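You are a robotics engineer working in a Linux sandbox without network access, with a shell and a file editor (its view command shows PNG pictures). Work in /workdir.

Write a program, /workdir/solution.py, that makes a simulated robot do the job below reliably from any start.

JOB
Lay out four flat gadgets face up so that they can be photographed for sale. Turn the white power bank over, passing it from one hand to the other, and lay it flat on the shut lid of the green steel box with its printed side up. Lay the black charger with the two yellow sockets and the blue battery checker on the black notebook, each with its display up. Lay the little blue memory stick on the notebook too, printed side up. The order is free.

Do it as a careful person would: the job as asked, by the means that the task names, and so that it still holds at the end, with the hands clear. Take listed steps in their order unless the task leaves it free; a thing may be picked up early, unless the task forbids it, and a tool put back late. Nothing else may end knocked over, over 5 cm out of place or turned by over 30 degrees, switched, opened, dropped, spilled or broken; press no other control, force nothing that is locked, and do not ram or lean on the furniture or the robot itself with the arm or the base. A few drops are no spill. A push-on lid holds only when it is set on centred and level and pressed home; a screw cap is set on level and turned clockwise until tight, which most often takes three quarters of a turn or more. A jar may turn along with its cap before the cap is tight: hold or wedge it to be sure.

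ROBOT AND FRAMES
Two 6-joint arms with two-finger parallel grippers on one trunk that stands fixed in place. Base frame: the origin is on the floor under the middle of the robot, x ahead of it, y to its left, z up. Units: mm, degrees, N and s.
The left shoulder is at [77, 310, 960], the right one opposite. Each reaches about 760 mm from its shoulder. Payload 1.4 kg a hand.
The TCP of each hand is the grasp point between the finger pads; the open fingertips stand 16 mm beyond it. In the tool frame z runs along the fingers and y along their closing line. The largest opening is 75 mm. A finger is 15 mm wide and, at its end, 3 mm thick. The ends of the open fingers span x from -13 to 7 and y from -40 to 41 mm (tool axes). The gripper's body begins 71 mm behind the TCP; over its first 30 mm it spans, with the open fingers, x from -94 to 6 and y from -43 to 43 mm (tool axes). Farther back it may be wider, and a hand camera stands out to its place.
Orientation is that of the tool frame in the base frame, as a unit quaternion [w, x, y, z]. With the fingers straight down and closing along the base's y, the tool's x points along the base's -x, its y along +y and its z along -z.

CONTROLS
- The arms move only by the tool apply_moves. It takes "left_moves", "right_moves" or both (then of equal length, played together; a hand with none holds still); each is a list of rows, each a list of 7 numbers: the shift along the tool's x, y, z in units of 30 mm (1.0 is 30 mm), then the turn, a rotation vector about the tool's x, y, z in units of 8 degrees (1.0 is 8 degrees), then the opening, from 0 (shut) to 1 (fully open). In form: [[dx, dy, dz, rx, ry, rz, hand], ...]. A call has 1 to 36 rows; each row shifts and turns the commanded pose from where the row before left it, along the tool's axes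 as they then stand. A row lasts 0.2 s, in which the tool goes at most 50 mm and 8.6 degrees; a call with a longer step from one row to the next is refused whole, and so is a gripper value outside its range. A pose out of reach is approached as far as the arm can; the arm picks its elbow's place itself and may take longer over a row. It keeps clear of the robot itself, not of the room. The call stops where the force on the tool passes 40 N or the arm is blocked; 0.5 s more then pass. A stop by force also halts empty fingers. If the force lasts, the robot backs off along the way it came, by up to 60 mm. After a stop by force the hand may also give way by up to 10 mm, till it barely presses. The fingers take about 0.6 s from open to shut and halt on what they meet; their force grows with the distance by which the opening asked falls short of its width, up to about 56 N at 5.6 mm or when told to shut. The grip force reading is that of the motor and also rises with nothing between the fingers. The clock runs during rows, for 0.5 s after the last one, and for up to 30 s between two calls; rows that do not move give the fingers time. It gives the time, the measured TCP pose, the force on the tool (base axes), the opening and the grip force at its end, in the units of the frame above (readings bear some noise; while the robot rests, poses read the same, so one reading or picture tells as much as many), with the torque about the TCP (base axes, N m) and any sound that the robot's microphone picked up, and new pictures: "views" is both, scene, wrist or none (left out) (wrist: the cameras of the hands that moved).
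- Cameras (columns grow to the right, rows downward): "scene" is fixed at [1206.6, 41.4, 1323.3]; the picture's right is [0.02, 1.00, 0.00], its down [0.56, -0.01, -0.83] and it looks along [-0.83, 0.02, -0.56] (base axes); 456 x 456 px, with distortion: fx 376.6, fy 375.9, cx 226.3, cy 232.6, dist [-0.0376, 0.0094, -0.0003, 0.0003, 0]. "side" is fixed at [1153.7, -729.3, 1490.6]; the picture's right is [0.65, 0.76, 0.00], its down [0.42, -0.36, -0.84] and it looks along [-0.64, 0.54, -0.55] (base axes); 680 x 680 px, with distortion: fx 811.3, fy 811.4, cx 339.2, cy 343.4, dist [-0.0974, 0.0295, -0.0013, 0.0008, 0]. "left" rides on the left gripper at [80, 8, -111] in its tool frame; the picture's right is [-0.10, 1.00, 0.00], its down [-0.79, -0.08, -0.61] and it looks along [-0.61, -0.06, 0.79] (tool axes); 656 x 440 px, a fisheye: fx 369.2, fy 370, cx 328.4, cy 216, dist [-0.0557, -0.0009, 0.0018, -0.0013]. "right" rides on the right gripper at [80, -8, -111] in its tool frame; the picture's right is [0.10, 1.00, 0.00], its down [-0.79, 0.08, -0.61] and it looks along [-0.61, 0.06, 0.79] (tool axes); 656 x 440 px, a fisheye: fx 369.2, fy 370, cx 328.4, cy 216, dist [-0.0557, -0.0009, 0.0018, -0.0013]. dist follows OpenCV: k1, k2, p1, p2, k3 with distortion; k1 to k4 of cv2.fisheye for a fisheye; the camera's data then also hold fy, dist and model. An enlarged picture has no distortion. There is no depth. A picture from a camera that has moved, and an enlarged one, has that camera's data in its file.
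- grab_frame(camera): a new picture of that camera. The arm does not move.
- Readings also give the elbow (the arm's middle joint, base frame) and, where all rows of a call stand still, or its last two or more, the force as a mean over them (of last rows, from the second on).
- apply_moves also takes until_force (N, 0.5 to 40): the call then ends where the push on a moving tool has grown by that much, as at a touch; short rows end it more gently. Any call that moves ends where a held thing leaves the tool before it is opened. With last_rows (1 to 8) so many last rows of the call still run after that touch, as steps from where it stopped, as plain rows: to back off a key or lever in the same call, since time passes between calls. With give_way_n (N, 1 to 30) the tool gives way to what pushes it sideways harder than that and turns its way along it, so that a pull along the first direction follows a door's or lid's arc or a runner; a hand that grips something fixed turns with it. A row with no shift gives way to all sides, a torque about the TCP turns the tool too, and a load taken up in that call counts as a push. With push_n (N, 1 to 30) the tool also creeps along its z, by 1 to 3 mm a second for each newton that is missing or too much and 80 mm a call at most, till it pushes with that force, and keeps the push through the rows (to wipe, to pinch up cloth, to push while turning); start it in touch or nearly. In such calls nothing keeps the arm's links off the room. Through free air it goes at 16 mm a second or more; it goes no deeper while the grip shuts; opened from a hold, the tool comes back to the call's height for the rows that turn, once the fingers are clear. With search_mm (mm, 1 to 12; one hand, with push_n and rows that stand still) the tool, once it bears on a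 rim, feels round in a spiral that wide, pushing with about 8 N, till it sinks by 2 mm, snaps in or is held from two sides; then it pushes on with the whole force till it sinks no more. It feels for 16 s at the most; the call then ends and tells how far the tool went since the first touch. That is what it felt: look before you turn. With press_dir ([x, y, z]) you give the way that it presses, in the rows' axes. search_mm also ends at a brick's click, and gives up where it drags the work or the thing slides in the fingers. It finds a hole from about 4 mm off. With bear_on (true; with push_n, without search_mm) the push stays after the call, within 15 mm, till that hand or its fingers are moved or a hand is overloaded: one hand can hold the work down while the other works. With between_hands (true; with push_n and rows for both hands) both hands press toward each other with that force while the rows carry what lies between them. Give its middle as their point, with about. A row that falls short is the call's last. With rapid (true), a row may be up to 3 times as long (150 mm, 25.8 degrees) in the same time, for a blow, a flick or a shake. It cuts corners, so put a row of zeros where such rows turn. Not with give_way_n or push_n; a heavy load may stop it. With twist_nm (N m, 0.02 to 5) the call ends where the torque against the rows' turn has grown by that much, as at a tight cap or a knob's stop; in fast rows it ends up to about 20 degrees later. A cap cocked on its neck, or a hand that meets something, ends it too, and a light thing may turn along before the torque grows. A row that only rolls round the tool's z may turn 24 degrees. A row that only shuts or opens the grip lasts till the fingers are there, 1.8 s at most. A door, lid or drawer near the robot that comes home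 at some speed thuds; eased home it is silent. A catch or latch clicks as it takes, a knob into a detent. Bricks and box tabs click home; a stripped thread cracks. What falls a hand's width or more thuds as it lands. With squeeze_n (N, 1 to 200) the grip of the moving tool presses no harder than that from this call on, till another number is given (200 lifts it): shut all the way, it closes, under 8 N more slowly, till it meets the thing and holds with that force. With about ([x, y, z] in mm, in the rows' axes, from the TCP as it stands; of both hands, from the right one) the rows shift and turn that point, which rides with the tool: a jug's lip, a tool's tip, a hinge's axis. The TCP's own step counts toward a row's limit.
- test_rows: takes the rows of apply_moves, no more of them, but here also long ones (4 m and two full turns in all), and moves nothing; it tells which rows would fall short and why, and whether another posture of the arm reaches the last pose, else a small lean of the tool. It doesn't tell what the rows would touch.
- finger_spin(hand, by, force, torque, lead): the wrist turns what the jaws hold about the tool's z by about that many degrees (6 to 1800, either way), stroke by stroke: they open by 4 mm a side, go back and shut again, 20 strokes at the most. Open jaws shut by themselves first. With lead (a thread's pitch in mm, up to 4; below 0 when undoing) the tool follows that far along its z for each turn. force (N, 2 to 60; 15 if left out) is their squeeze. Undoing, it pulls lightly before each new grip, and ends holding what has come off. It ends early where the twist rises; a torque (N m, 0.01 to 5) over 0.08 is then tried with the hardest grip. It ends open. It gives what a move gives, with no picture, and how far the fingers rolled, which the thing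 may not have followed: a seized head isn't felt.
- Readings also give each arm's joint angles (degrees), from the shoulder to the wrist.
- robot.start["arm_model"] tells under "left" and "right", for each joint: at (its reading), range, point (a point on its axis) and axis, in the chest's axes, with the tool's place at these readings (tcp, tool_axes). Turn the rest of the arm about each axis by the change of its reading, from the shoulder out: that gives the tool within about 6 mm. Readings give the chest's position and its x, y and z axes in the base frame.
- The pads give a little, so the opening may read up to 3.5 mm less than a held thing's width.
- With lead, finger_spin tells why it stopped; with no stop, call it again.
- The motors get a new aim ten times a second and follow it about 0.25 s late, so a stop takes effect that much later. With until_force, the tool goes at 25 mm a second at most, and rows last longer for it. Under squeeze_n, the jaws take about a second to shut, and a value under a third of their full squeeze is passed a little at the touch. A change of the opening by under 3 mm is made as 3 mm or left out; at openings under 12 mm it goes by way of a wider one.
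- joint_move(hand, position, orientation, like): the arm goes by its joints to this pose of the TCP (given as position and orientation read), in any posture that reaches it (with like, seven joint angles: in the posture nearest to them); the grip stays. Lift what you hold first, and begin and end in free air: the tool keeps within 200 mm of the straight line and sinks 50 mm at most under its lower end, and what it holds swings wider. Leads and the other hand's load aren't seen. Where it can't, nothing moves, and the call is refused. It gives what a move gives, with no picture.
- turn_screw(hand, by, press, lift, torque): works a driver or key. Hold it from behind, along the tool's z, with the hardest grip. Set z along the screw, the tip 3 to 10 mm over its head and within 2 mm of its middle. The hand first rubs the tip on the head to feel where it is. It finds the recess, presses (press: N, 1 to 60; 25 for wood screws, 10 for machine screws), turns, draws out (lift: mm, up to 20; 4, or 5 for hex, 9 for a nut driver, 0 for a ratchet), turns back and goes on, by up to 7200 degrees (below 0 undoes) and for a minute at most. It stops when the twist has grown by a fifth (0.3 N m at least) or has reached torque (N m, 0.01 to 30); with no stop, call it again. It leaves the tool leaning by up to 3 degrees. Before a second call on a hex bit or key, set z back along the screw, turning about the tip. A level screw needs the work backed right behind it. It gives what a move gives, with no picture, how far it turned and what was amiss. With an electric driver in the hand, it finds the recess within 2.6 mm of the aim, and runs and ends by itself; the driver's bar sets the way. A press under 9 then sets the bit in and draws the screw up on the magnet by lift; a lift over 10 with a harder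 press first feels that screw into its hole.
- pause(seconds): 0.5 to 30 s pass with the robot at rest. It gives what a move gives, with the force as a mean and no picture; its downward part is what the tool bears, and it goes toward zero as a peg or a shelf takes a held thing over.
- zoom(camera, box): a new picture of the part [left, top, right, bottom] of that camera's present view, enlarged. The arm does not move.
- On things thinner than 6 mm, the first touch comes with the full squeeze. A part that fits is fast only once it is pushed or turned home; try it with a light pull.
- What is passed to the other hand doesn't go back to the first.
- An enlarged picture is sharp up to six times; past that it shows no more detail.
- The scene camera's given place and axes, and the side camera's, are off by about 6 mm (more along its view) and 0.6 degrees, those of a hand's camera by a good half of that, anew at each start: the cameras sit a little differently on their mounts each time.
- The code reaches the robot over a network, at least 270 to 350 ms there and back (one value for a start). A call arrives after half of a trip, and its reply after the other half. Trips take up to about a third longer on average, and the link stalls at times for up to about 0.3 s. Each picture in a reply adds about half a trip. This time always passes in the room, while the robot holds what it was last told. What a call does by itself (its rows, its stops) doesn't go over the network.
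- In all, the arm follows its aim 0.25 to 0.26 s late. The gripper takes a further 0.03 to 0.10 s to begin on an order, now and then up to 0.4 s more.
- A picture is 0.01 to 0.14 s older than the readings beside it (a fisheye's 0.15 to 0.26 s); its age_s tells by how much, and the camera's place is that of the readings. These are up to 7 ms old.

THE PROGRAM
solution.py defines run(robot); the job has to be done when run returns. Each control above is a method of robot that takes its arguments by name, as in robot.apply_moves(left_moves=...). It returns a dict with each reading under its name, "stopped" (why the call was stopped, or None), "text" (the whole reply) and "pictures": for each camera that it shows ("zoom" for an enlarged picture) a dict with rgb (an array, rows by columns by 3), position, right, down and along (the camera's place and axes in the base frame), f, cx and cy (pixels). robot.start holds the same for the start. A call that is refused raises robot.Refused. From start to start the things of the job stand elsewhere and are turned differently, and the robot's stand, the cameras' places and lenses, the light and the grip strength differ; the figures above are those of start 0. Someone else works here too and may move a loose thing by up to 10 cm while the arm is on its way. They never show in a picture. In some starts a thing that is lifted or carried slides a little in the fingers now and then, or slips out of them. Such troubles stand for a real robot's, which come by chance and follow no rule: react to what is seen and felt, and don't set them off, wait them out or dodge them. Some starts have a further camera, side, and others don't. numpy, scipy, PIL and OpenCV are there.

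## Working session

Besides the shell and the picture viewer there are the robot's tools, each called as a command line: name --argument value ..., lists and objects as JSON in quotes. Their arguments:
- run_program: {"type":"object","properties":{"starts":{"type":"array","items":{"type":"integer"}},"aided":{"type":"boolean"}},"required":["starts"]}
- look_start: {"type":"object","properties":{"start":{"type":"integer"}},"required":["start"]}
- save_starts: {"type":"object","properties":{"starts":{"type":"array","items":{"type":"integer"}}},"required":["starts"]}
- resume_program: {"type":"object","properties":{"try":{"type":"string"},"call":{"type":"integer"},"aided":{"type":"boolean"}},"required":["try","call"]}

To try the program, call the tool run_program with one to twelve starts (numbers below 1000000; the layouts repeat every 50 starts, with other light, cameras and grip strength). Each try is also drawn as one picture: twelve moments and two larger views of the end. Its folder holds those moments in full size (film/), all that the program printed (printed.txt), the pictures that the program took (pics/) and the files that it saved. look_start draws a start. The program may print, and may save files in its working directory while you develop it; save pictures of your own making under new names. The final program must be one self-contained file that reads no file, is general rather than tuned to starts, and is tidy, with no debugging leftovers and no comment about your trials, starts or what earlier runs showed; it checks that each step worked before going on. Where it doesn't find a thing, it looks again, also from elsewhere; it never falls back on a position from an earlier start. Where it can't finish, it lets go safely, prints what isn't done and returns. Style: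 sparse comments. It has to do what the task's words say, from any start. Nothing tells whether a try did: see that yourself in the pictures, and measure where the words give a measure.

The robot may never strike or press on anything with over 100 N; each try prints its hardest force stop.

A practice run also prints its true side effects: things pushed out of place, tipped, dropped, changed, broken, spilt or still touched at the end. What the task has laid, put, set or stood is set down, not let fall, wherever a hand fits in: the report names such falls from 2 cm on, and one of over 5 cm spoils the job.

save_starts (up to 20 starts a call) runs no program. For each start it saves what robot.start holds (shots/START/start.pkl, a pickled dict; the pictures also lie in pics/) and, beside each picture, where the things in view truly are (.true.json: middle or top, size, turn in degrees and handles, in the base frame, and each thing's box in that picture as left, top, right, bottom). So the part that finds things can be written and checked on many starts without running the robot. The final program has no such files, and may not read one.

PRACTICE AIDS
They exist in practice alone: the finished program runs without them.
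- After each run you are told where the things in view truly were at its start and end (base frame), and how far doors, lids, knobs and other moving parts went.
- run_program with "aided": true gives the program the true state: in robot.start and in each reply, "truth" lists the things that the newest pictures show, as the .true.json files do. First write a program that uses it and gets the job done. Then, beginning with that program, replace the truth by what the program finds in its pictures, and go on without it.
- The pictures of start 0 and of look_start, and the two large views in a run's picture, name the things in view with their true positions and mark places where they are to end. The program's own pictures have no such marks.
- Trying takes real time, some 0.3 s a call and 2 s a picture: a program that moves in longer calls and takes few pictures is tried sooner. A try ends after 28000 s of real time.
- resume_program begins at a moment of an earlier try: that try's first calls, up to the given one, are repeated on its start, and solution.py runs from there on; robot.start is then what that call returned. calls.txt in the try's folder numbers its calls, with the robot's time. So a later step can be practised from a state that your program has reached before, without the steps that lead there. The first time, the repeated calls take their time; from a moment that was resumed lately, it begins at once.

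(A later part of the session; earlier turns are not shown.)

View /workdir/v/a.png

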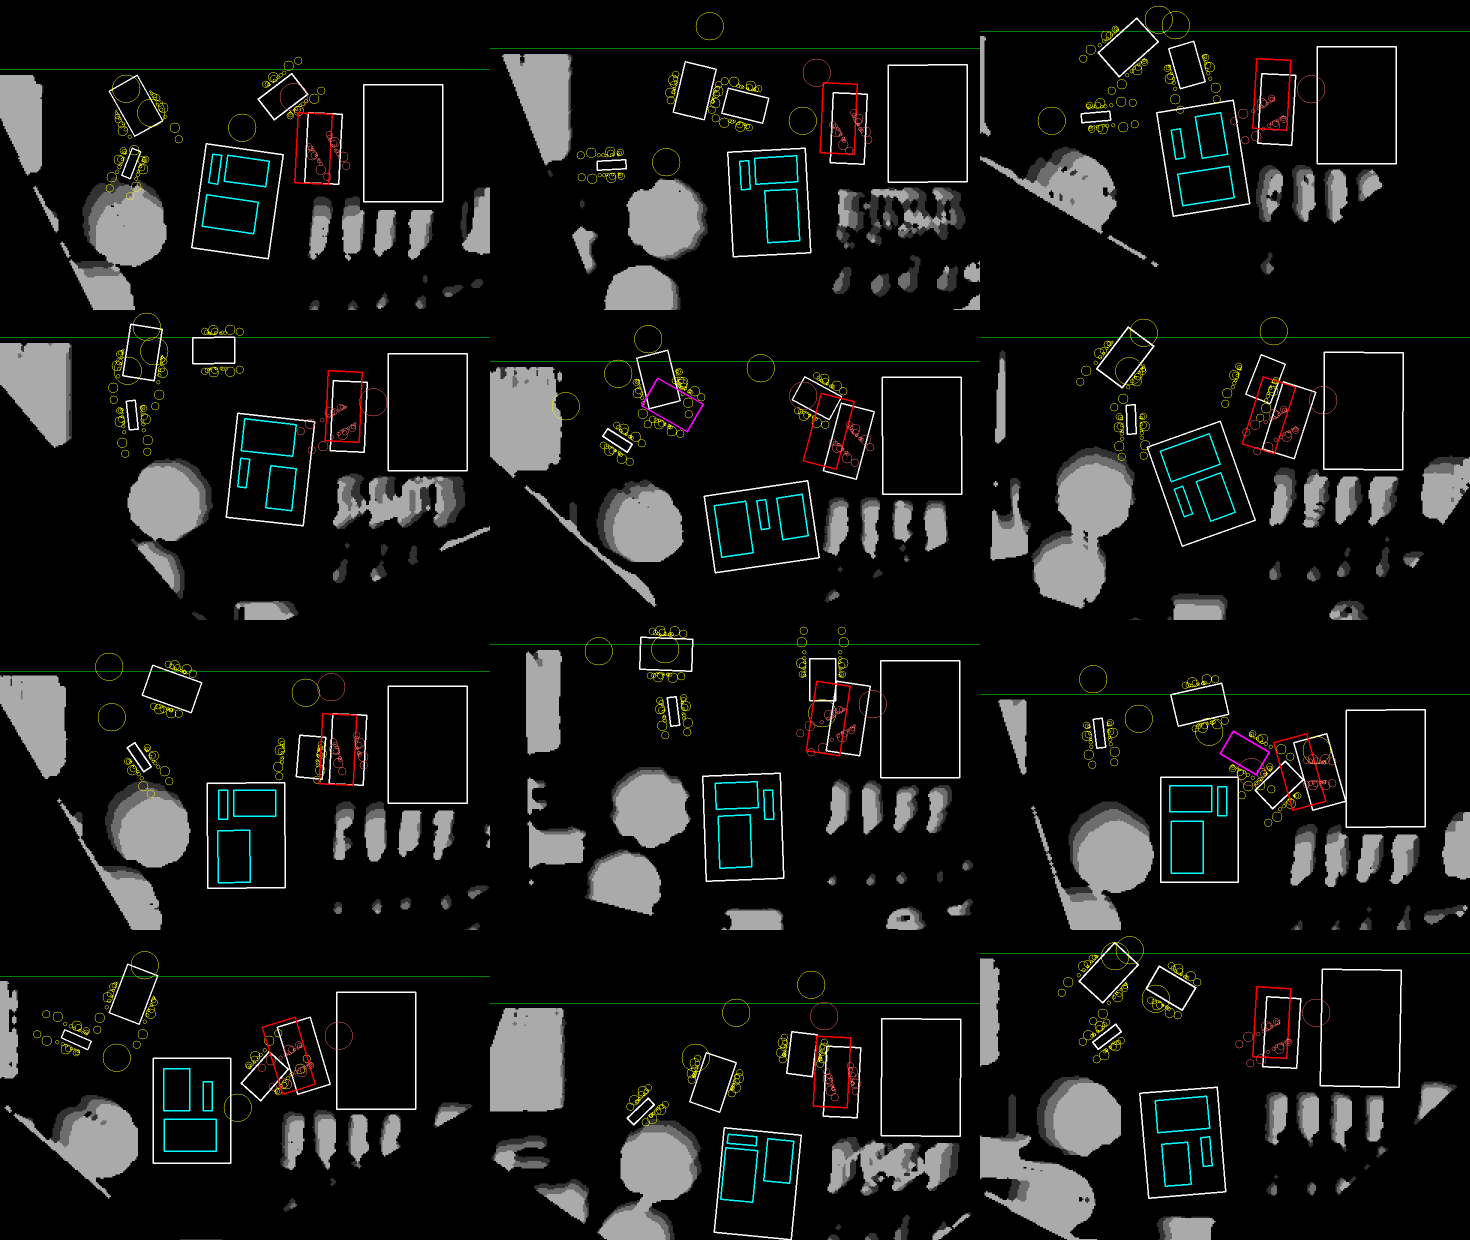

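```bash
cd /workdir; wc -l src/*.py; cat src/a_geom.py src/b_camera.py
```

```text
  150 src/a_geom.py
  215 src/b_camera.py
  241 src/c_things.py
  289 src/d_world.py
  191 src/e_arm.py
  321 src/f_job.py
 1407 total
"""Lays three gadgets on the notebook and turns the power bank over onto the box lid."""
import itertools
from dataclasses import dataclass

import cv2
import numpy as np
from scipy.optimize import least_squares
from scipy.spatial.transform import Rotation

TABLE = 720.0
UP = np.array([0.0, 0.0, 1.0])
SIDE = {"left": 1, "right": -1}


# ---------------------------------------------------------------- geometry

def turn(vector):
    return Rotation.from_rotvec(np.asarray(vector, float), degrees=True).as_matrix()


def turn_vector(R):
    return Rotation.from_matrix(R).as_rotvec(degrees=True)


def about(axis, degrees):
    c, s = np.cos(np.radians(degrees)), np.sin(np.radians(degrees))
    i, j = (axis + 1) % 3, (axis + 2) % 3
    R = np.zeros(np.shape(degrees) + (3, 3))
    R[..., axis, axis] = 1
    R[..., i, i], R[..., i, j], R[..., j, i], R[..., j, j] = c, -s, s, c
    return R


def frame(R=np.eye(3), p=(0, 0, 0)):
    R, p = np.asarray(R), np.asarray(p)
    T = np.zeros(np.broadcast_shapes(R.shape[:-2], p.shape[:-1]) + (4, 4))
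    T[..., :3, :3], T[..., :3, 3], T[..., 3, 3] = R, p, 1
    return T


def stack(*parts):
    return np.stack(np.broadcast_arrays(*parts), -1).astype(float)


def flat(x, y, z, yaw):
    return frame(about(2, yaw), stack(x, y, z))


def yaw_of(T):
    return np.degrees(np.arctan2(T[..., 1, 0], T[..., 0, 0]))


def place(T, points):
    return points @ np.swapaxes(T[..., :3, :3], -1, -2) + T[..., None, :3, 3]


def shifted(T, by):
    return frame(T[..., :3, :3], T[..., :3, 3] + by)


def tool_frame(p, azimuth, tilt):
    """Fingers down, leaning out by tilt toward azimuth."""
    return frame(about(2, azimuth) @ about(1, 180 - np.asarray(tilt)), p)


def grid(*axes):
    return np.stack(np.meshgrid(*axes, indexing="ij"), -1).reshape(-1, len(axes)).astype(float)


def spread(half, step):
    n = int(half / step + 1e-6)
    return np.arange(-n, n + 1) * step


def distance(A, B):
    return np.linalg.norm(A[..., :3, 3] - B[..., :3, 3], axis=-1)


def inv(T):
    R = np.swapaxes(T[..., :3, :3], -1, -2)
    return frame(R, -(R @ T[..., :3, 3:])[..., 0])


# ---------------------------------------------------------------- arm model

WRIST = np.array([44.0, 0.0, 166.3])
FLANGE = about(1, 90)
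UPPER_ARM, FOREARM, FOREARM_BEND, PALM, SHOULDER = 264.0, 252.2, 13.76, 74.0, 20.0
JOINT_LOW = np.array([-140, -88, FOREARM_BEND, -88, -88, -118])
JOINT_HIGH = np.array([140, 118, 175, 88, 88, 118])


def arm_root(hand):
    return np.array([60.0, 300.0 * SIDE[hand], 960.0])


def joints_of(hand, T):
    R = T[..., :3, :3]
    w = T[..., :3, 3] - R @ WRIST - arm_root(hand)
    swing = np.degrees(np.arctan2(w[..., 1], w[..., 0]))
    M = about(2, -swing) @ R @ FLANGE.T
    pitch = np.arctan2(-M[..., 2, 0], M[..., 0, 0])
    out = np.hypot(w[..., 0], w[..., 1]) - SHOULDER - PALM * np.cos(pitch)
    rise = w[..., 2] + PALM * np.sin(pitch)
    cosine = (out ** 2 + rise ** 2 - UPPER_ARM ** 2 - FOREARM ** 2) / (2 * UPPER_ARM * FOREARM)
    bend = np.arccos(np.clip(cosine, -1, 1))
    lift = np.degrees(np.arctan2(out, rise) - np.arctan2(FOREARM * np.sin(bend), UPPER_ARM + FOREARM * np.cos(bend)))
    elbow = np.degrees(bend) + FOREARM_BEND
    return stack(swing, lift, elbow, np.degrees(pitch) + 90 - lift - elbow,
                 np.degrees(np.arcsin(np.clip(M[..., 1, 0], -1, 1))),
                 np.degrees(np.arctan2(-M[..., 1, 2], M[..., 1, 1])))


def tool_of(hand, q):
    swing, lift, elbow, wrist, yaw, roll = np.moveaxis(q, -1, 0)
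    angles = np.radians(stack(lift, lift + elbow - FOREARM_BEND, lift + elbow + wrist))
    lengths = np.array([UPPER_ARM, FOREARM, PALM])
    w = stack(SHOULDER + np.sin(angles) @ lengths, 0, np.cos(angles) @ lengths)
    R = about(2, swing) @ about(1, lift + elbow + wrist - 90) @ about(2, yaw) @ about(0, roll) @ FLANGE
    return frame(R, arm_root(hand) + (about(2, swing) @ w[..., None])[..., 0] + R @ WRIST)


def joint_room(hand, T):
    """Degrees left to the nearest joint limit; a stretched elbow counts as one."""
    q = joints_of(hand, T)
    return np.minimum((q - JOINT_LOW) * [1, 1, 0.4, 1, 1, 1] - [0, 0, 1, 0, 0, 0], JOINT_HIGH - q).min(-1)


def read_pose(reply, hand):
    w, x, y, z = reply[hand + "_orientation"]
    return frame(Rotation.from_quat([x, y, z, w]).as_matrix(), reply[hand + "_position"])


def rows_between(poses, grip):
    steps = inv(poses[:-1]) @ poses[1:]
    return np.c_[steps[:, :3, 3] / 30, turn_vector(steps[:, :3, :3]) / 8, np.full(len(steps), grip)].tolist()


def between(A, B, s):
    s = np.asarray(s)[:, None]
    return frame(A[:3, :3] @ turn(s * turn_vector(A[:3, :3].T @ B[:3, :3])), A[:3, 3] + s * (B[:3, 3] - A[:3, 3]))


def twist(A, B):
    """Shift and turn, in base axes, that lead from A to B."""
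    return np.concatenate([B[..., :3, 3] - A[..., :3, 3], turn_vector(B[..., :3, :3] @ inv(A)[..., :3, :3])], -1)


def twisted(T, by):
    return frame(turn(by[..., 3:]) @ T[..., :3, :3], T[..., :3, 3] + by[..., :3])


# ---------------------------------------------------------------- cameras

MAT_PITCH = 14.05
MAT_WAVES = np.array([k / MAT_PITCH * about(2, a)[:2, 0] for k, first in ((3, 0), (3 ** 0.5, 30))
                      for a in (first, first + 60, first + 120)])
WORK_LOW, WORK_HIGH = np.array([170.0, -560.0]), np.array([830.0, 420.0])

# Rim of a finger as its camera sees it, in tool axes; y counts outward from the pad.
FINGER_RIM = np.array([[13, 18.3, -58.2], [7, 7, -15], [6.7, 2, 12.9], [6.3, 0, 13.3], [-3.7, 0, 15.2],
                       [-24.7, 1.3, -1]])
FINGER_HULL = np.r_[FINGER_RIM, [[-47, 0, -31], [-94, 0, -65], [-94, 28, -65], [13, 28, -65]]]


def camera_of(picture):
    u, _, vt = np.linalg.svd(np.array([picture["right"], picture["down"], picture["along"]], float).T)
    return frame(u @ vt, picture["position"])


def camera_mount(hand):
    R = Rotation.from_matrix([[0.0971, -0.7871, -0.6092], [0.9953, 0.0768, 0.0594], [0, -0.6121, 0.7908]]).as_matrix()
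    if hand == "left":
        R = np.diag([1, -1, 1]) @ R @ np.diag([-1, 1, 1])
    return frame(R, [80, 8 * SIDE[hand], -111])


def project(picture, points):
    """Pixels of points given in camera axes, and whether the picture holds them."""
    x, y, z = np.moveaxis(points, -1, 0)
    r = np.hypot(x, y) + 1e-9
    k = picture.get("dist")
    if picture.get("model") == "fisheye":
        t = np.arctan2(r, z)
        t2 = t * t
        scale = t * (1 + t2 * (k[0] + t2 * (k[1] + t2 * (k[2] + t2 * k[3])))) / r
    else:
        scale = 1 / np.maximum(z, 1)
        if k is not None:
            r2 = (r * scale) ** 2
            scale = scale * (1 + r2 * (k[0] + r2 * k[1]))
    u, v = picture["cx"] + picture["f"] * x * scale, picture["cy"] + picture.get("fy", picture["f"]) * y * scale
    rows, columns = picture["rgb"].shape[:2]
    inside = (z > 0.2 * r) & (u > 1) & (u < columns - 2) & (v > 1) & (v < rows - 2)
    return np.stack([u, v], -1).astype(np.float32), inside


def sample(image, pixels, mode=cv2.INTER_LINEAR):
    pixels = np.asarray(pixels, np.float32)
    count = pixels.size // 2
    packed = np.zeros((-(-count // 1024) * 1024, 2), np.float32)
    packed[:count] = pixels.reshape(-1, 2)
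    values = cv2.remap(image, packed.reshape(-1, 1024, 2), None, mode)
    return values.reshape((-1,) + image.shape[2:])[:count].reshape(pixels.shape[:-1] + image.shape[2:])


def blur(image, sigma):
    return cv2.GaussianBlur(np.asarray(image, np.float32), (0, 0), sigma)


def ramp(value, low, high):
    return np.clip((value - low) / (high - low), 0, 1).astype(np.float32)


def disc(size):
    size = 2 * max(1, round(size / 2)) + 1
    return cv2.getStructuringElement(cv2.MORPH_ELLIPSE, (size, size))


def log_gray(picture):
    return np.log(picture["rgb"].mean(2, dtype=np.float32) + 10)


def zoom_boxes(picture):
    """Boxes that cover the work area at a little over a pixel a millimetre."""
    camera = camera_of(picture)
    x, y = grid(*[np.arange(a, b + 1, 20) for a, b in zip(WORK_LOW + 20, WORK_HIGH)]).T
    uv, inside = project(picture, place(inv(camera), stack(x, y, TABLE)))
    uv, limit = uv[inside], np.array(picture["rgb"].shape[1::-1])
    ray = np.r_[(WORK_LOW + WORK_HIGH) / 2, TABLE] - camera[:3, 3]
    size = int(min(limit.min(), limit[0] * 1.1 * picture["f"] * -ray[2] / (ray @ ray)))
    low, high = uv.min(0), uv.max(0)
    counts = np.ceil((high - low - 6) / (size - 6)).astype(int)
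    corners = np.clip(grid(*map(np.linspace, low, high - size, counts)), 0, limit - size).astype(int)
    return [[*c.tolist(), *(c + size).tolist()] for c in corners if ((uv > c) & (uv < c + size)).all(1).sum() > 10]


def stitch(tiles):
    f = np.mean([t["f"] for t in tiles])
    shape = np.array(tiles[0]["rgb"].shape[1::-1])
    low = np.min([-np.array([t["cx"], t["cy"]]) * f / t["f"] for t in tiles], 0)
    high = np.max([(shape - [t["cx"], t["cy"]]) * f / t["f"] for t in tiles], 0)
    size = tuple((high - low).astype(int).tolist())
    across, down = (np.minimum(np.arange(n), np.arange(n)[::-1]).astype(np.float32) for n in shape)
    fade, total, weight = np.minimum(down[:, None], across), 0, 0
    for t in tiles:
        k = f / t["f"]
        M = np.array([[k, 0, -t["cx"] * k - low[0]], [0, k, -t["cy"] * k - low[1]]])
        w = cv2.warpAffine(fade, M, size)
        rgb = cv2.warpAffine(t["rgb"], M, size, flags=cv2.INTER_CUBIC, borderMode=cv2.BORDER_REPLICATE)
        total, weight = total + rgb * w[..., None], weight + w
    rgb = (total / np.maximum(weight, 1e-3)[..., None]).astype(np.uint8)
    return dict(rgb=rgb, f=f, cx=-low[0], cy=-low[1], blind=(weight < 1).astype(np.uint8))


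def finger_points(points, width, side):
    return (points + [0, width / 2, 0]) * [1, side, 1]


def mask_hand(picture, mount, width, load=None):
    """Marks the fingers, and what they hold, as blind spots of a hand's picture."""
    blind = np.zeros(picture["rgb"].shape[:2], np.uint8)
    for hull in [finger_points(FINGER_HULL, width, side) for side in (-1, 1)] + ([] if load is None else [load]):
        dense = (hull[:, None, None] + (hull - hull[:, None])[:, :, None] * np.linspace(0, 1, 6)[:, None])
        uv, _ = project(picture, place(inv(mount), dense.reshape(-1, 3)))
        cv2.fillConvexPoly(blind, cv2.convexHull(uv.astype(np.int32)), 1)
    return dict(picture, blind=cv2.dilate(blind, disc(6)))


def fit_mount(hand, shots):
    """Where a hand's camera sits, from the outline of the fingers in (picture, opening) pairs."""
    mount = camera_mount(hand)
    pieces = [(a + (b - a) * (np.arange(n)[:, None] + 0.5) / n, (b - a) * 0.01)
              for a, b, n in zip(FINGER_RIM[:-1], FINGER_RIM[1:], (30, 30, 8, 12, 30))]
    rim = np.concatenate([np.stack([p, p + step], 1) for p, step in pieces])
    grays = [blur(log_gray(picture), 0.7) for picture, _ in shots]
    shift = np.zeros(3)
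    for step, depth, reach in ((1, 3, 9), (0.4, 0.6, 1.3), (0.15, 0.25, 0.4)):
        shifts = shift + grid(spread(reach, step), spread(reach, step), spread(4 * depth, depth))
        score = 0
        for (picture, width), gray in zip(shots, grays):
            for side in (-1, 1):
                points = place(inv(mount), finger_points(rim, width, side))
                uv, _ = project(picture, points - shifts[:, None, None])
                along = uv[..., 1, :] - uv[..., 0, :]
                out = along[..., ::-1] * [-side, side] / np.linalg.norm(along, axis=-1, keepdims=True)
                contrast = sample(gray, uv[..., 0, :] + out) - sample(gray, uv[..., 0, :] - out)
                score = score + np.clip(contrast, -0.25, 0.25).mean(-1)
        shift = shifts[score.argmax()]
    return mount @ frame(p=shift)


def on_plane(picture, camera, X, Y, z):
    uv, inside = project(picture, ((stack(X, Y, z) - camera[:3, 3]) @ camera[:3, :3]).astype(np.float32))
    if "blind" in picture:
        inside &= sample(picture["blind"], uv, cv2.INTER_NEAREST) == 0
    return uv, inside


def sharp_zone(picture, camera, least):
    """Coarse cells of the table that the picture shows with so many pixels a square millimetre."""
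    X, Y = np.meshgrid(np.arange(150, 950, 10.0), np.arange(-650, 650, 10.0), indexing="ij")
    uv, inside = on_plane(picture, camera, X, Y, TABLE)
    a, b = np.gradient(uv, 10.0, axis=(0, 1))
    inside &= np.abs(a[..., 0] * b[..., 1] - a[..., 1] * b[..., 0]) > least
    return stack(X[inside], Y[inside])


def mat_response(gray, seen, low):
    """Strength and phase of each wave of the mat's pattern, in cells of 4 mm, from a 1 mm top view."""
    def cells(image):
        return blur(cv2.resize(image, (image.shape[1] // 4, image.shape[0] // 4), interpolation=cv2.INTER_AREA), 1.6)

    detail = (gray - blur(gray, 3)) * seen
    energy = np.sqrt(cells(detail * detail)) + 0.02
    x, y = (low[i] + np.arange(gray.shape[i]) for i in (0, 1))
    waves = []
    for kx, ky in MAT_WAVES:
        carrier = np.outer(*(np.exp(-2j * np.pi * phase).astype(np.complex64) for phase in (kx * x, ky * y)))
        waves.append((cells(detail * carrier.real) + 1j * cells(detail * carrier.imag)) / energy)
    waves = np.array(waves)
    return waves, ramp(np.linalg.norm(waves, axis=0), 0.25, 0.4)


def level_camera(picture, camera):
    """True turn and height of a camera, from the regular pattern of the mat; None where that isn't clear."""
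    zone = sharp_zone(picture, camera, 0.35)
    if len(zone) < 40 or np.ptp(zone, axis=0).min() < 60:
        return None
    low, cells = zone.min(0), (np.ptp(zone, axis=0) // 4).astype(int)
    X, Y = np.meshgrid(*(low[i] + np.arange(4 * cells[i]) for i in (0, 1)), indexing="ij")
    gray, camera = log_gray(picture), camera.copy()
    if camera[2, 3] - TABLE < 150:
        gray = blur(gray, 0.8)
    for lag in (2, 2, 2, 5, 12, 25, None):
        uv, seen = on_plane(picture, camera, X, Y, TABLE)
        waves, weight = mat_response(cv2.remap(gray, uv, None, cv2.INTER_CUBIC, borderMode=cv2.BORDER_REPLICATE),
                                     seen, low)
        waves = waves * weight
        if lag is None:
            order = np.abs(waves[:3].sum((1, 2))) / (np.abs(waves[:3]).sum((1, 2)) + 1e-6)
            return camera if order.mean() > 0.85 and weight.sum() > 250 else None
        ray = stack(X[::4, ::4] + 1.5, Y[::4, ::4] + 1.5, TABLE) - camera[:3, 3]
        slope = ray[..., :2] / ray[..., 2:]
        moves = [np.cross(axis, ray) for axis in np.eye(3)] + [UP]
        phase = 2 * np.pi * np.einsum("kc,xycp->kxyp", MAT_WAVES,
                                      np.stack([m[..., :2] - slope * m[..., 2:] for m in moves], -1))
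        A, change = [], []
        for a, b in ((np.s_[:, :-lag:2, ::2], np.s_[:, lag::2, ::2]), (np.s_[:, ::2, :-lag:2], np.s_[:, ::2, lag::2])):
            product = waves[b] * waves[a].conj()
            strong = np.abs(product) > 0.005
            A.append((phase[b] - phase[a])[strong])
            change.append(product[strong])
        A, change = np.concatenate(A), np.concatenate(change)
        if len(change) >= 100:
            x = robust_solve(A, np.angle(change), np.abs(change), 0.2, np.diag([1, 1, 1, 1e-5]))
            camera = frame(turn(np.degrees(x[:3])) @ camera[:3, :3], camera[:3, 3] + x[3] * UP)


def robust_solve(A, b, weight, scale, prior, pull=0):
    w = weight
    for _ in range(5):
        x = np.linalg.solve((A.T * w) @ A + prior, (A.T * w) @ b + pull)
        w = weight / (1 + ((b - A @ x) / scale) ** 2)
    return x
```

```bash
cd /workdir; cat src/c_things.py
```

```text
# ---------------------------------------------------------------- finding things

@dataclass(frozen=True, eq=False)
class Kind:
    name: str
    size: tuple         # of the body: length, width, height
    corner: float       # radius of the upright edges
    bevel: float        # radius of the level edges
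    tone: str           # the colour by which it stands out
    marks: tuple = ()   # light patches on its face: x from, x to, y from, y to


CHARGER = Kind("charger", (102, 58, 33), 7, 3, "dark",
               ((-30, 25, -18, 22), (34.5, 44.5, 6, 22), (-42, -37, -10, 16), (33.5, 45.5, -23, -19.5),
                (33.5, 45.5, -1.5, 2), (-29, 25, -23.3, -20.3)))
CHECKER = Kind("checker", (84, 50, 18), 5, 2, "blue", ((-33.5, 33.5, -9.5, 17), (-27, 27, -20.7, -16.5)))
STICK = Kind("memory stick", (46, 18, 9), 3, 2, "blue", ((-14, 5, -2.5, 2.5),))
BANK = Kind("power bank", (140, 68, 16), 8, 3, "white")
NOTEBOOK = Kind("notebook", (210, 148, 13), 4, 0, "plain", ((41, 52, -30, 26),))
BOX = Kind("box", (234, 158, 73), 8, 1, "green")
GADGETS = (CHARGER, CHECKER, STICK)
LEAST_FIT = {CHARGER: 0.72, CHECKER: 0.72, STICK: 0.6, BANK: 0.66, NOTEBOOK: 0.68, BOX: 0.66}
PROUD = {CHARGER: (1, 1, 3, 3), CHECKER: (0, 0, 2, 0), STICK: (0, 12, 0, 0), NOTEBOOK: (0, 0, 0, 7)}


def bounds_of(kind):
    """Low and high corner of a thing in its own axes, with plug, sockets or spiral."""
    back, front, right, left = PROUD.get(kind, (0, 0, 0, 0))
    half = np.array(kind.size) / 2
    return -half - [back, right, 0], half + [front, left, 0]


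def corners_of(kind, T, margin=0.0):
    low, high = bounds_of(kind)
    return place(T, grid(*zip(low - margin, high + margin)))


class View:
    """A picture redrawn on a level plane as seen from above, with a map for each tone."""

    def __init__(self, picture, camera, low, high, cell, height=TABLE, neutral=None):
        self.eye, self.low, self.cell, self.height = camera[:3, 3], np.asarray(low, float), cell, height
        X, Y = np.meshgrid(*(np.arange(a, b, cell) for a, b in zip(low, high)), indexing="ij")
        uv, seen = on_plane(picture, camera, X, Y, height)
        self.seen = seen.astype(np.float32)
        self.rgb = cv2.remap(picture["rgb"], uv, None, cv2.INTER_CUBIC, borderMode=cv2.BORDER_REPLICATE)
        log = np.log(self.rgb.astype(np.float32) + 10)
        self.gray = log.mean(2)
        light = cv2.morphologyEx(blur(self.gray, 0.4 / cell), cv2.MORPH_CLOSE, disc(4 / cell))
        lines = cv2.morphologyEx(light - blur(self.gray, 0.4 / cell), cv2.MORPH_CLOSE, disc(6 / cell))
        lines = cv2.morphologyEx(lines, cv2.MORPH_OPEN, disc(5 / cell))
        if neutral is None:
            neutral = np.median(log[seen & (lines >= np.percentile(lines[seen], 70))], 0) if seen.any() else np.zeros(3)
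        self.neutral = neutral
        red, green, blue = np.moveaxis(blur(log, 0.6 / cell) - neutral, 2, 0)
        rough = max(0.08, np.percentile(lines[seen], 75)) if seen.any() else 1
        smooth = 1 - ramp(lines / rough, 0.2, 0.5)
        shade = light - neutral.mean()
        hue = dict(blue=ramp(blue - red, 0.35, 0.7), green=ramp(green - blue, 0.12, 0.3))
        plain = smooth * (1 - np.maximum(hue["blue"], hue["green"]))
        self.tones = dict(hue, white=plain * ramp(shade, 0.05, 0.35),
                          dark=np.maximum(plain * ramp(-shade, -0.5, -0.1), ramp(-shade, 0.2, 0.7) * (1 - hue["blue"])),
                          plain=plain * (1 - 0.5 * ramp(shade, -0.1, 0.3)))
        if cell == 1:
            mat = mat_response(self.gray, self.seen, self.low)[1]
            self.tones["mat"] = cv2.resize(mat, self.gray.shape[::-1])
        self.edges = dict(blue=(blue - red).astype(np.float32), green=2 * (green - blue).astype(np.float32),
                          white=self.gray, dark=-light, plain=0.5 * smooth - 0.5 * light)

    def pixels(self, points):
        ray = points - self.eye
        spot = self.eye[:2] + ray[..., :2] * ((self.height - self.eye[2]) / np.minimum(ray[..., 2:], -1))
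        return ((spot - self.low) / self.cell)[..., ::-1]

    def shadow(self, solids):
        mask = np.zeros(self.seen.shape, np.uint8)
        for points in solids:
            cv2.fillConvexPoly(mask, cv2.convexHull(np.clip(self.pixels(points), -2e4, 2e4).astype(np.int32)), 1)
        return mask


def outline(kind, T, eye, spacing):
    """Points on the straight runs of a body's silhouette, and their outward directions."""
    half = np.array(kind.size) / 2
    points, normals = [], []
    for axis, side in itertools.product((0, 1), (-1, 1)):
        n = max(2, round((kind.size[1 - axis] - 2 * kind.corner) / spacing))
        along = ((np.arange(n) + 0.5) / n * 2 - 1) * (half[1 - axis] - kind.corner)
        normal = side * np.eye(3)[axis]
        points.append(along[:, None] * np.eye(3)[1 - axis] + normal * (half[axis] - kind.bevel))
        normals.append(np.tile(normal, (n, 1)))
    points, normals = np.concatenate(points), np.concatenate(normals)
    ray = place(inv(T), eye[None]) - points
    out, up = (ray * normals).sum(-1, keepdims=True), ray[..., 2:]
    graze = (normals * up - UP * out) / np.hypot(out, up)
    level = 1 if kind is NOTEBOOK else np.sign(graze[..., 2:])
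    points = points + kind.bevel * graze + UP * level * (half[2] - kind.bevel)
    return place(T, points), normals @ np.swapaxes(T[..., :3, :3], -1, -2)


def marked(kind, x, y):
    return sum((ramp(np.minimum(x - x0, x1 - x), -1, 1) * ramp(np.minimum(y - y0, y1 - y), -1, 1)
                for x0, x1, y0, y1 in kind.marks), 0 * x)


def mean_at(view, seen, image, points, doubt=0.0):
    pixels = view.pixels(points)
    weight = sample(seen, pixels)
    return ((sample(image, pixels) * weight).mean(-1) + 0.15 * doubt) / (weight.mean(-1) + 0.15)


def fill(view, seen, kind, T):
    x, y = grid(*(np.linspace(-1, 1, n) * (s / 2 - kind.bevel - 1.5) for s, n in zip(kind.size, (9, 5)))).T
    face = stack(x, y, kind.size[2] / 2)[marked(kind, x, y) < 0.5]
    return mean_at(view, seen, view.tones[kind.tone], place(T, face))


def match(view, seen, kind, T):
    """How well the tone fills the body and ends at its outline, from 0 to 1, for many poses."""
    tone, gap = view.tones[kind.tone], 1.5 + kind.size[1] / 40
    rim, out = outline(kind, T, view.eye, kind.size[1] / 5)
    inner = mean_at(view, seen, tone, np.concatenate([rim - gap * out, rim - 1.6 * gap * out], -2))
    outer = mean_at(view, seen, tone, np.concatenate([rim + gap * out, rim + 2.5 * gap * out], -2), 0.3)
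    return (0.65 * inner + 0.35 * fill(view, seen, kind, T) - outer + 0.04) / 0.87


def face_match(view, seen, kind, T, gap=1.0):
    """How much of the rims of its markings the top face shows, from 0 to 1, for many poses."""
    points, normals = [], []
    for x0, x1, y0, y1 in kind.marks:
        ring = np.array([[x0, y0, 0], [x1, y0, 0], [x1, y1, 0], [x0, y1, 0], [x0, y0, 0]])
        for a, b in zip(ring, ring[1:]):
            length = np.linalg.norm(b - a)
            n = max(1, round(length / 3.5))
            points.append(a + (b - a) * (np.arange(n)[:, None] + 0.5) / n + UP * kind.size[2] / 2)
            normals.append(np.tile(np.cross(b - a, UP) / length, (n, 1)))
    points, normals = np.concatenate(points), np.concatenate(normals)
    inner, outer = (view.pixels(place(T, points + side * gap * normals)) for side in (-1, 1))
    gray, weight = blur(view.gray, 0.6 * gap / view.cell), sample(seen, inner)
    contrast = sample(gray, inner) - sample(gray, outer)
    contrast = contrast / (np.abs(contrast) + 0.08)
    return 1.3 * (contrast * weight).sum(-1) / np.maximum(weight.sum(-1), 0.6 * len(points))


def snap(view, seen, kind, T, sigma=(8, 8, 0, 0, 0, 6), reaches=(4, 2.5, 1.5, 1.5)):
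    """Draws a pose onto the edges in the view; sigma (mm, degrees) is its freedom in its own axes."""
    run = np.linspace(-0.5, 0.5, 13) * min(16, kind.size[1] / 2)
    start, free = T, np.array(sigma) > 0
    prior = np.diag(1 / np.array(sigma, float)[free] ** 2)
    for reach in reaches:
        rim, out = outline(kind, T, view.eye, np.ptp(run))
        offsets = spread(reach + 1, 0.25)
        strips = rim[:, None, None] + offsets[:, None, None] * out[:, None, None] + \
            run[:, None] * np.cross(T[:3, 2], out)[:, None, None]
        pixels = view.pixels(strips)
        shown = sample(seen, pixels).min(1)
        profile = (sample(view.edges[kind.tone], pixels) * shown[:, None]).sum(2) / (shown.sum(1)[:, None] + 1e-6)
        fall = np.maximum(profile[:, :-8] - profile[:, 8:], 0)
        offsets = offsets[4:-4]
        peak = (fall * (1 - 0.3 * (offsets / reach) ** 2)).argmax(1)
        top = fall[np.arange(len(peak)), peak]
        near = np.maximum(fall - 0.7 * top[:, None], 0) * (np.abs(offsets - offsets[peak, None]) < 1.3)
        error = near @ offsets / (near.sum(1) + 1e-9)
        weight = ramp(top, 0.04, 0.25) * shown.mean(1)
        # An edge is seen to move only across the plane that it spans with the eye.
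        across = np.cross(np.cross(T[:3, 2], out), rim - view.eye)
        across = across / (across * out).sum(1, keepdims=True) @ T[:3, :3]
        A = np.c_[across, np.radians(np.cross(place(inv(T), rim), across))][:, free]
        back = inv(T) @ start
        step = np.zeros(6)
        step[free] = robust_solve(A, error, weight / 0.6 ** 2, 0.4 * reach, prior,
                                  prior @ np.r_[back[:3, 3], turn_vector(back[:3, :3])][free])
        T = T @ frame(turn(step[3:]), step[:3])
    support = (weight * (np.abs(error - A @ step[free]) < 1)).sum()
    return T, support / max(shown.mean(1).sum(), 0.4 * len(rim))


def around(T, reach, step, swing, swing_step):
    x, y, yaw = grid(spread(reach, step), spread(reach, step), spread(swing, swing_step)).T
    return T @ flat(x, y, 0, yaw)


def best_of(poses, score):
    scores = np.concatenate([score(part) for part in np.array_split(poses, len(poses) // 2000 + 1)])
    return poses[scores.argmax()], float(scores.max())


def settle(view, seen, kind, T, reach, swing):
    """The best pose near T, and how well it fits."""
    if kind in (CHARGER, CHECKER):
        for step, swing_step, gap in ((1.5, 3, 1.5), (0.5, 1, 1), (0.25, 0.4, 1)):
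            T, score = best_of(around(T, reach, step, swing, swing_step), lambda P: face_match(view, seen, kind, P, gap))
            reach, swing = 1.1 * step, 1.1 * swing_step
        return T, score * min(1.0, 0.4 + float(fill(view, seen, kind, T)))
    step, swing_step = 1 + kind.size[1] / 30, 450 / (kind.size[0] + 40)
    for _ in range(2):
        T, _ = best_of(around(T, reach, step, swing, swing_step), lambda P: match(view, seen, kind, P))
        reach, step, swing, swing_step = step, step / 2, swing_step, swing_step / 3
    T, _ = snap(view, seen, kind, T)
    if kind.marks:
        T, _ = best_of(T @ flat(0, 0, 0, np.array([0, 180])), lambda P: face_match(view, seen, kind, P, 1.5))
    return T, float(match(view, seen, kind, T))


def tone_seeds(view, seen, kind, z):
    x, y = grid(*(np.arange(a, b, max(4, kind.size[1] / 7)) for a, b in zip(WORK_LOW, WORK_HIGH))).T
    size = int(kind.size[1] / view.cell)
    filled = sample(cv2.blur(view.tones[kind.tone] * seen, (size, size)), view.pixels(stack(x, y, z)))
    keep = np.argsort(-filled)[:max(1, min(1500, np.count_nonzero(filled > 0.3)))]
    poses = flat(x[keep, None], y[keep, None], z, np.arange(0, 180, 12.0)).reshape(-1, 4, 4)
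    return poses, np.concatenate([match(view, seen, kind, P) for P in np.array_split(poses, len(poses) // 2000 + 1)])


def face_seeds(view, seen, kind, z):
    X, Y = np.meshgrid(*(np.arange(a, b, 2.0) for a, b in zip(WORK_LOW, WORK_HIGH)), indexing="ij")
    pixels = view.pixels(stack(X, Y, z + kind.size[2] / 2))
    slopes = np.gradient(sample(blur(view.gray, 1.5 / view.cell), pixels))
    weight = sample(seen, pixels) / (np.hypot(*slopes) + 0.04)
    best, yaws = np.zeros(X.shape, np.float32), np.zeros(X.shape)
    U, V = np.meshgrid(spread(54, 2), spread(54, 2), indexing="ij")
    for yaw in range(0, 360, 6):
        kernels = np.gradient(marked(kind, *np.moveaxis(stack(U, V) @ about(2, yaw)[:2, :2], 2, 0)))
        score = sum(cv2.filter2D(s * weight, -1, k) for s, k in zip(slopes, kernels)) / np.hypot(*kernels).sum()
        yaws[score > best] = yaw
        best = np.maximum(best, score)
    peaks = best >= cv2.dilate(best, disc(4))
    return flat(X[peaks], Y[peaks], z, yaws[peaks]), best[peaks]


def candidates(view, seen, kind, base=TABLE, count=4):
    """The best few poses of a thing anywhere in the view, each with its fit."""
    by_face = kind in (CHARGER, CHECKER)
    poses, scores = (face_seeds if by_face else tone_seeds)(view, seen, kind, base + kind.size[2] / 2)
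    found = []
    while len(found) < count and scores.max() > 0.15:
        seed = poses[scores.argmax()]
        found.append(settle(view, seen, kind, seed, *((3, 6) if by_face else (max(4, kind.size[1] / 7), 12))))
        scores[distance(poses, seed) < kind.size[1] / 2] = 0
    return sorted(found, key=lambda fit: -fit[1])
```

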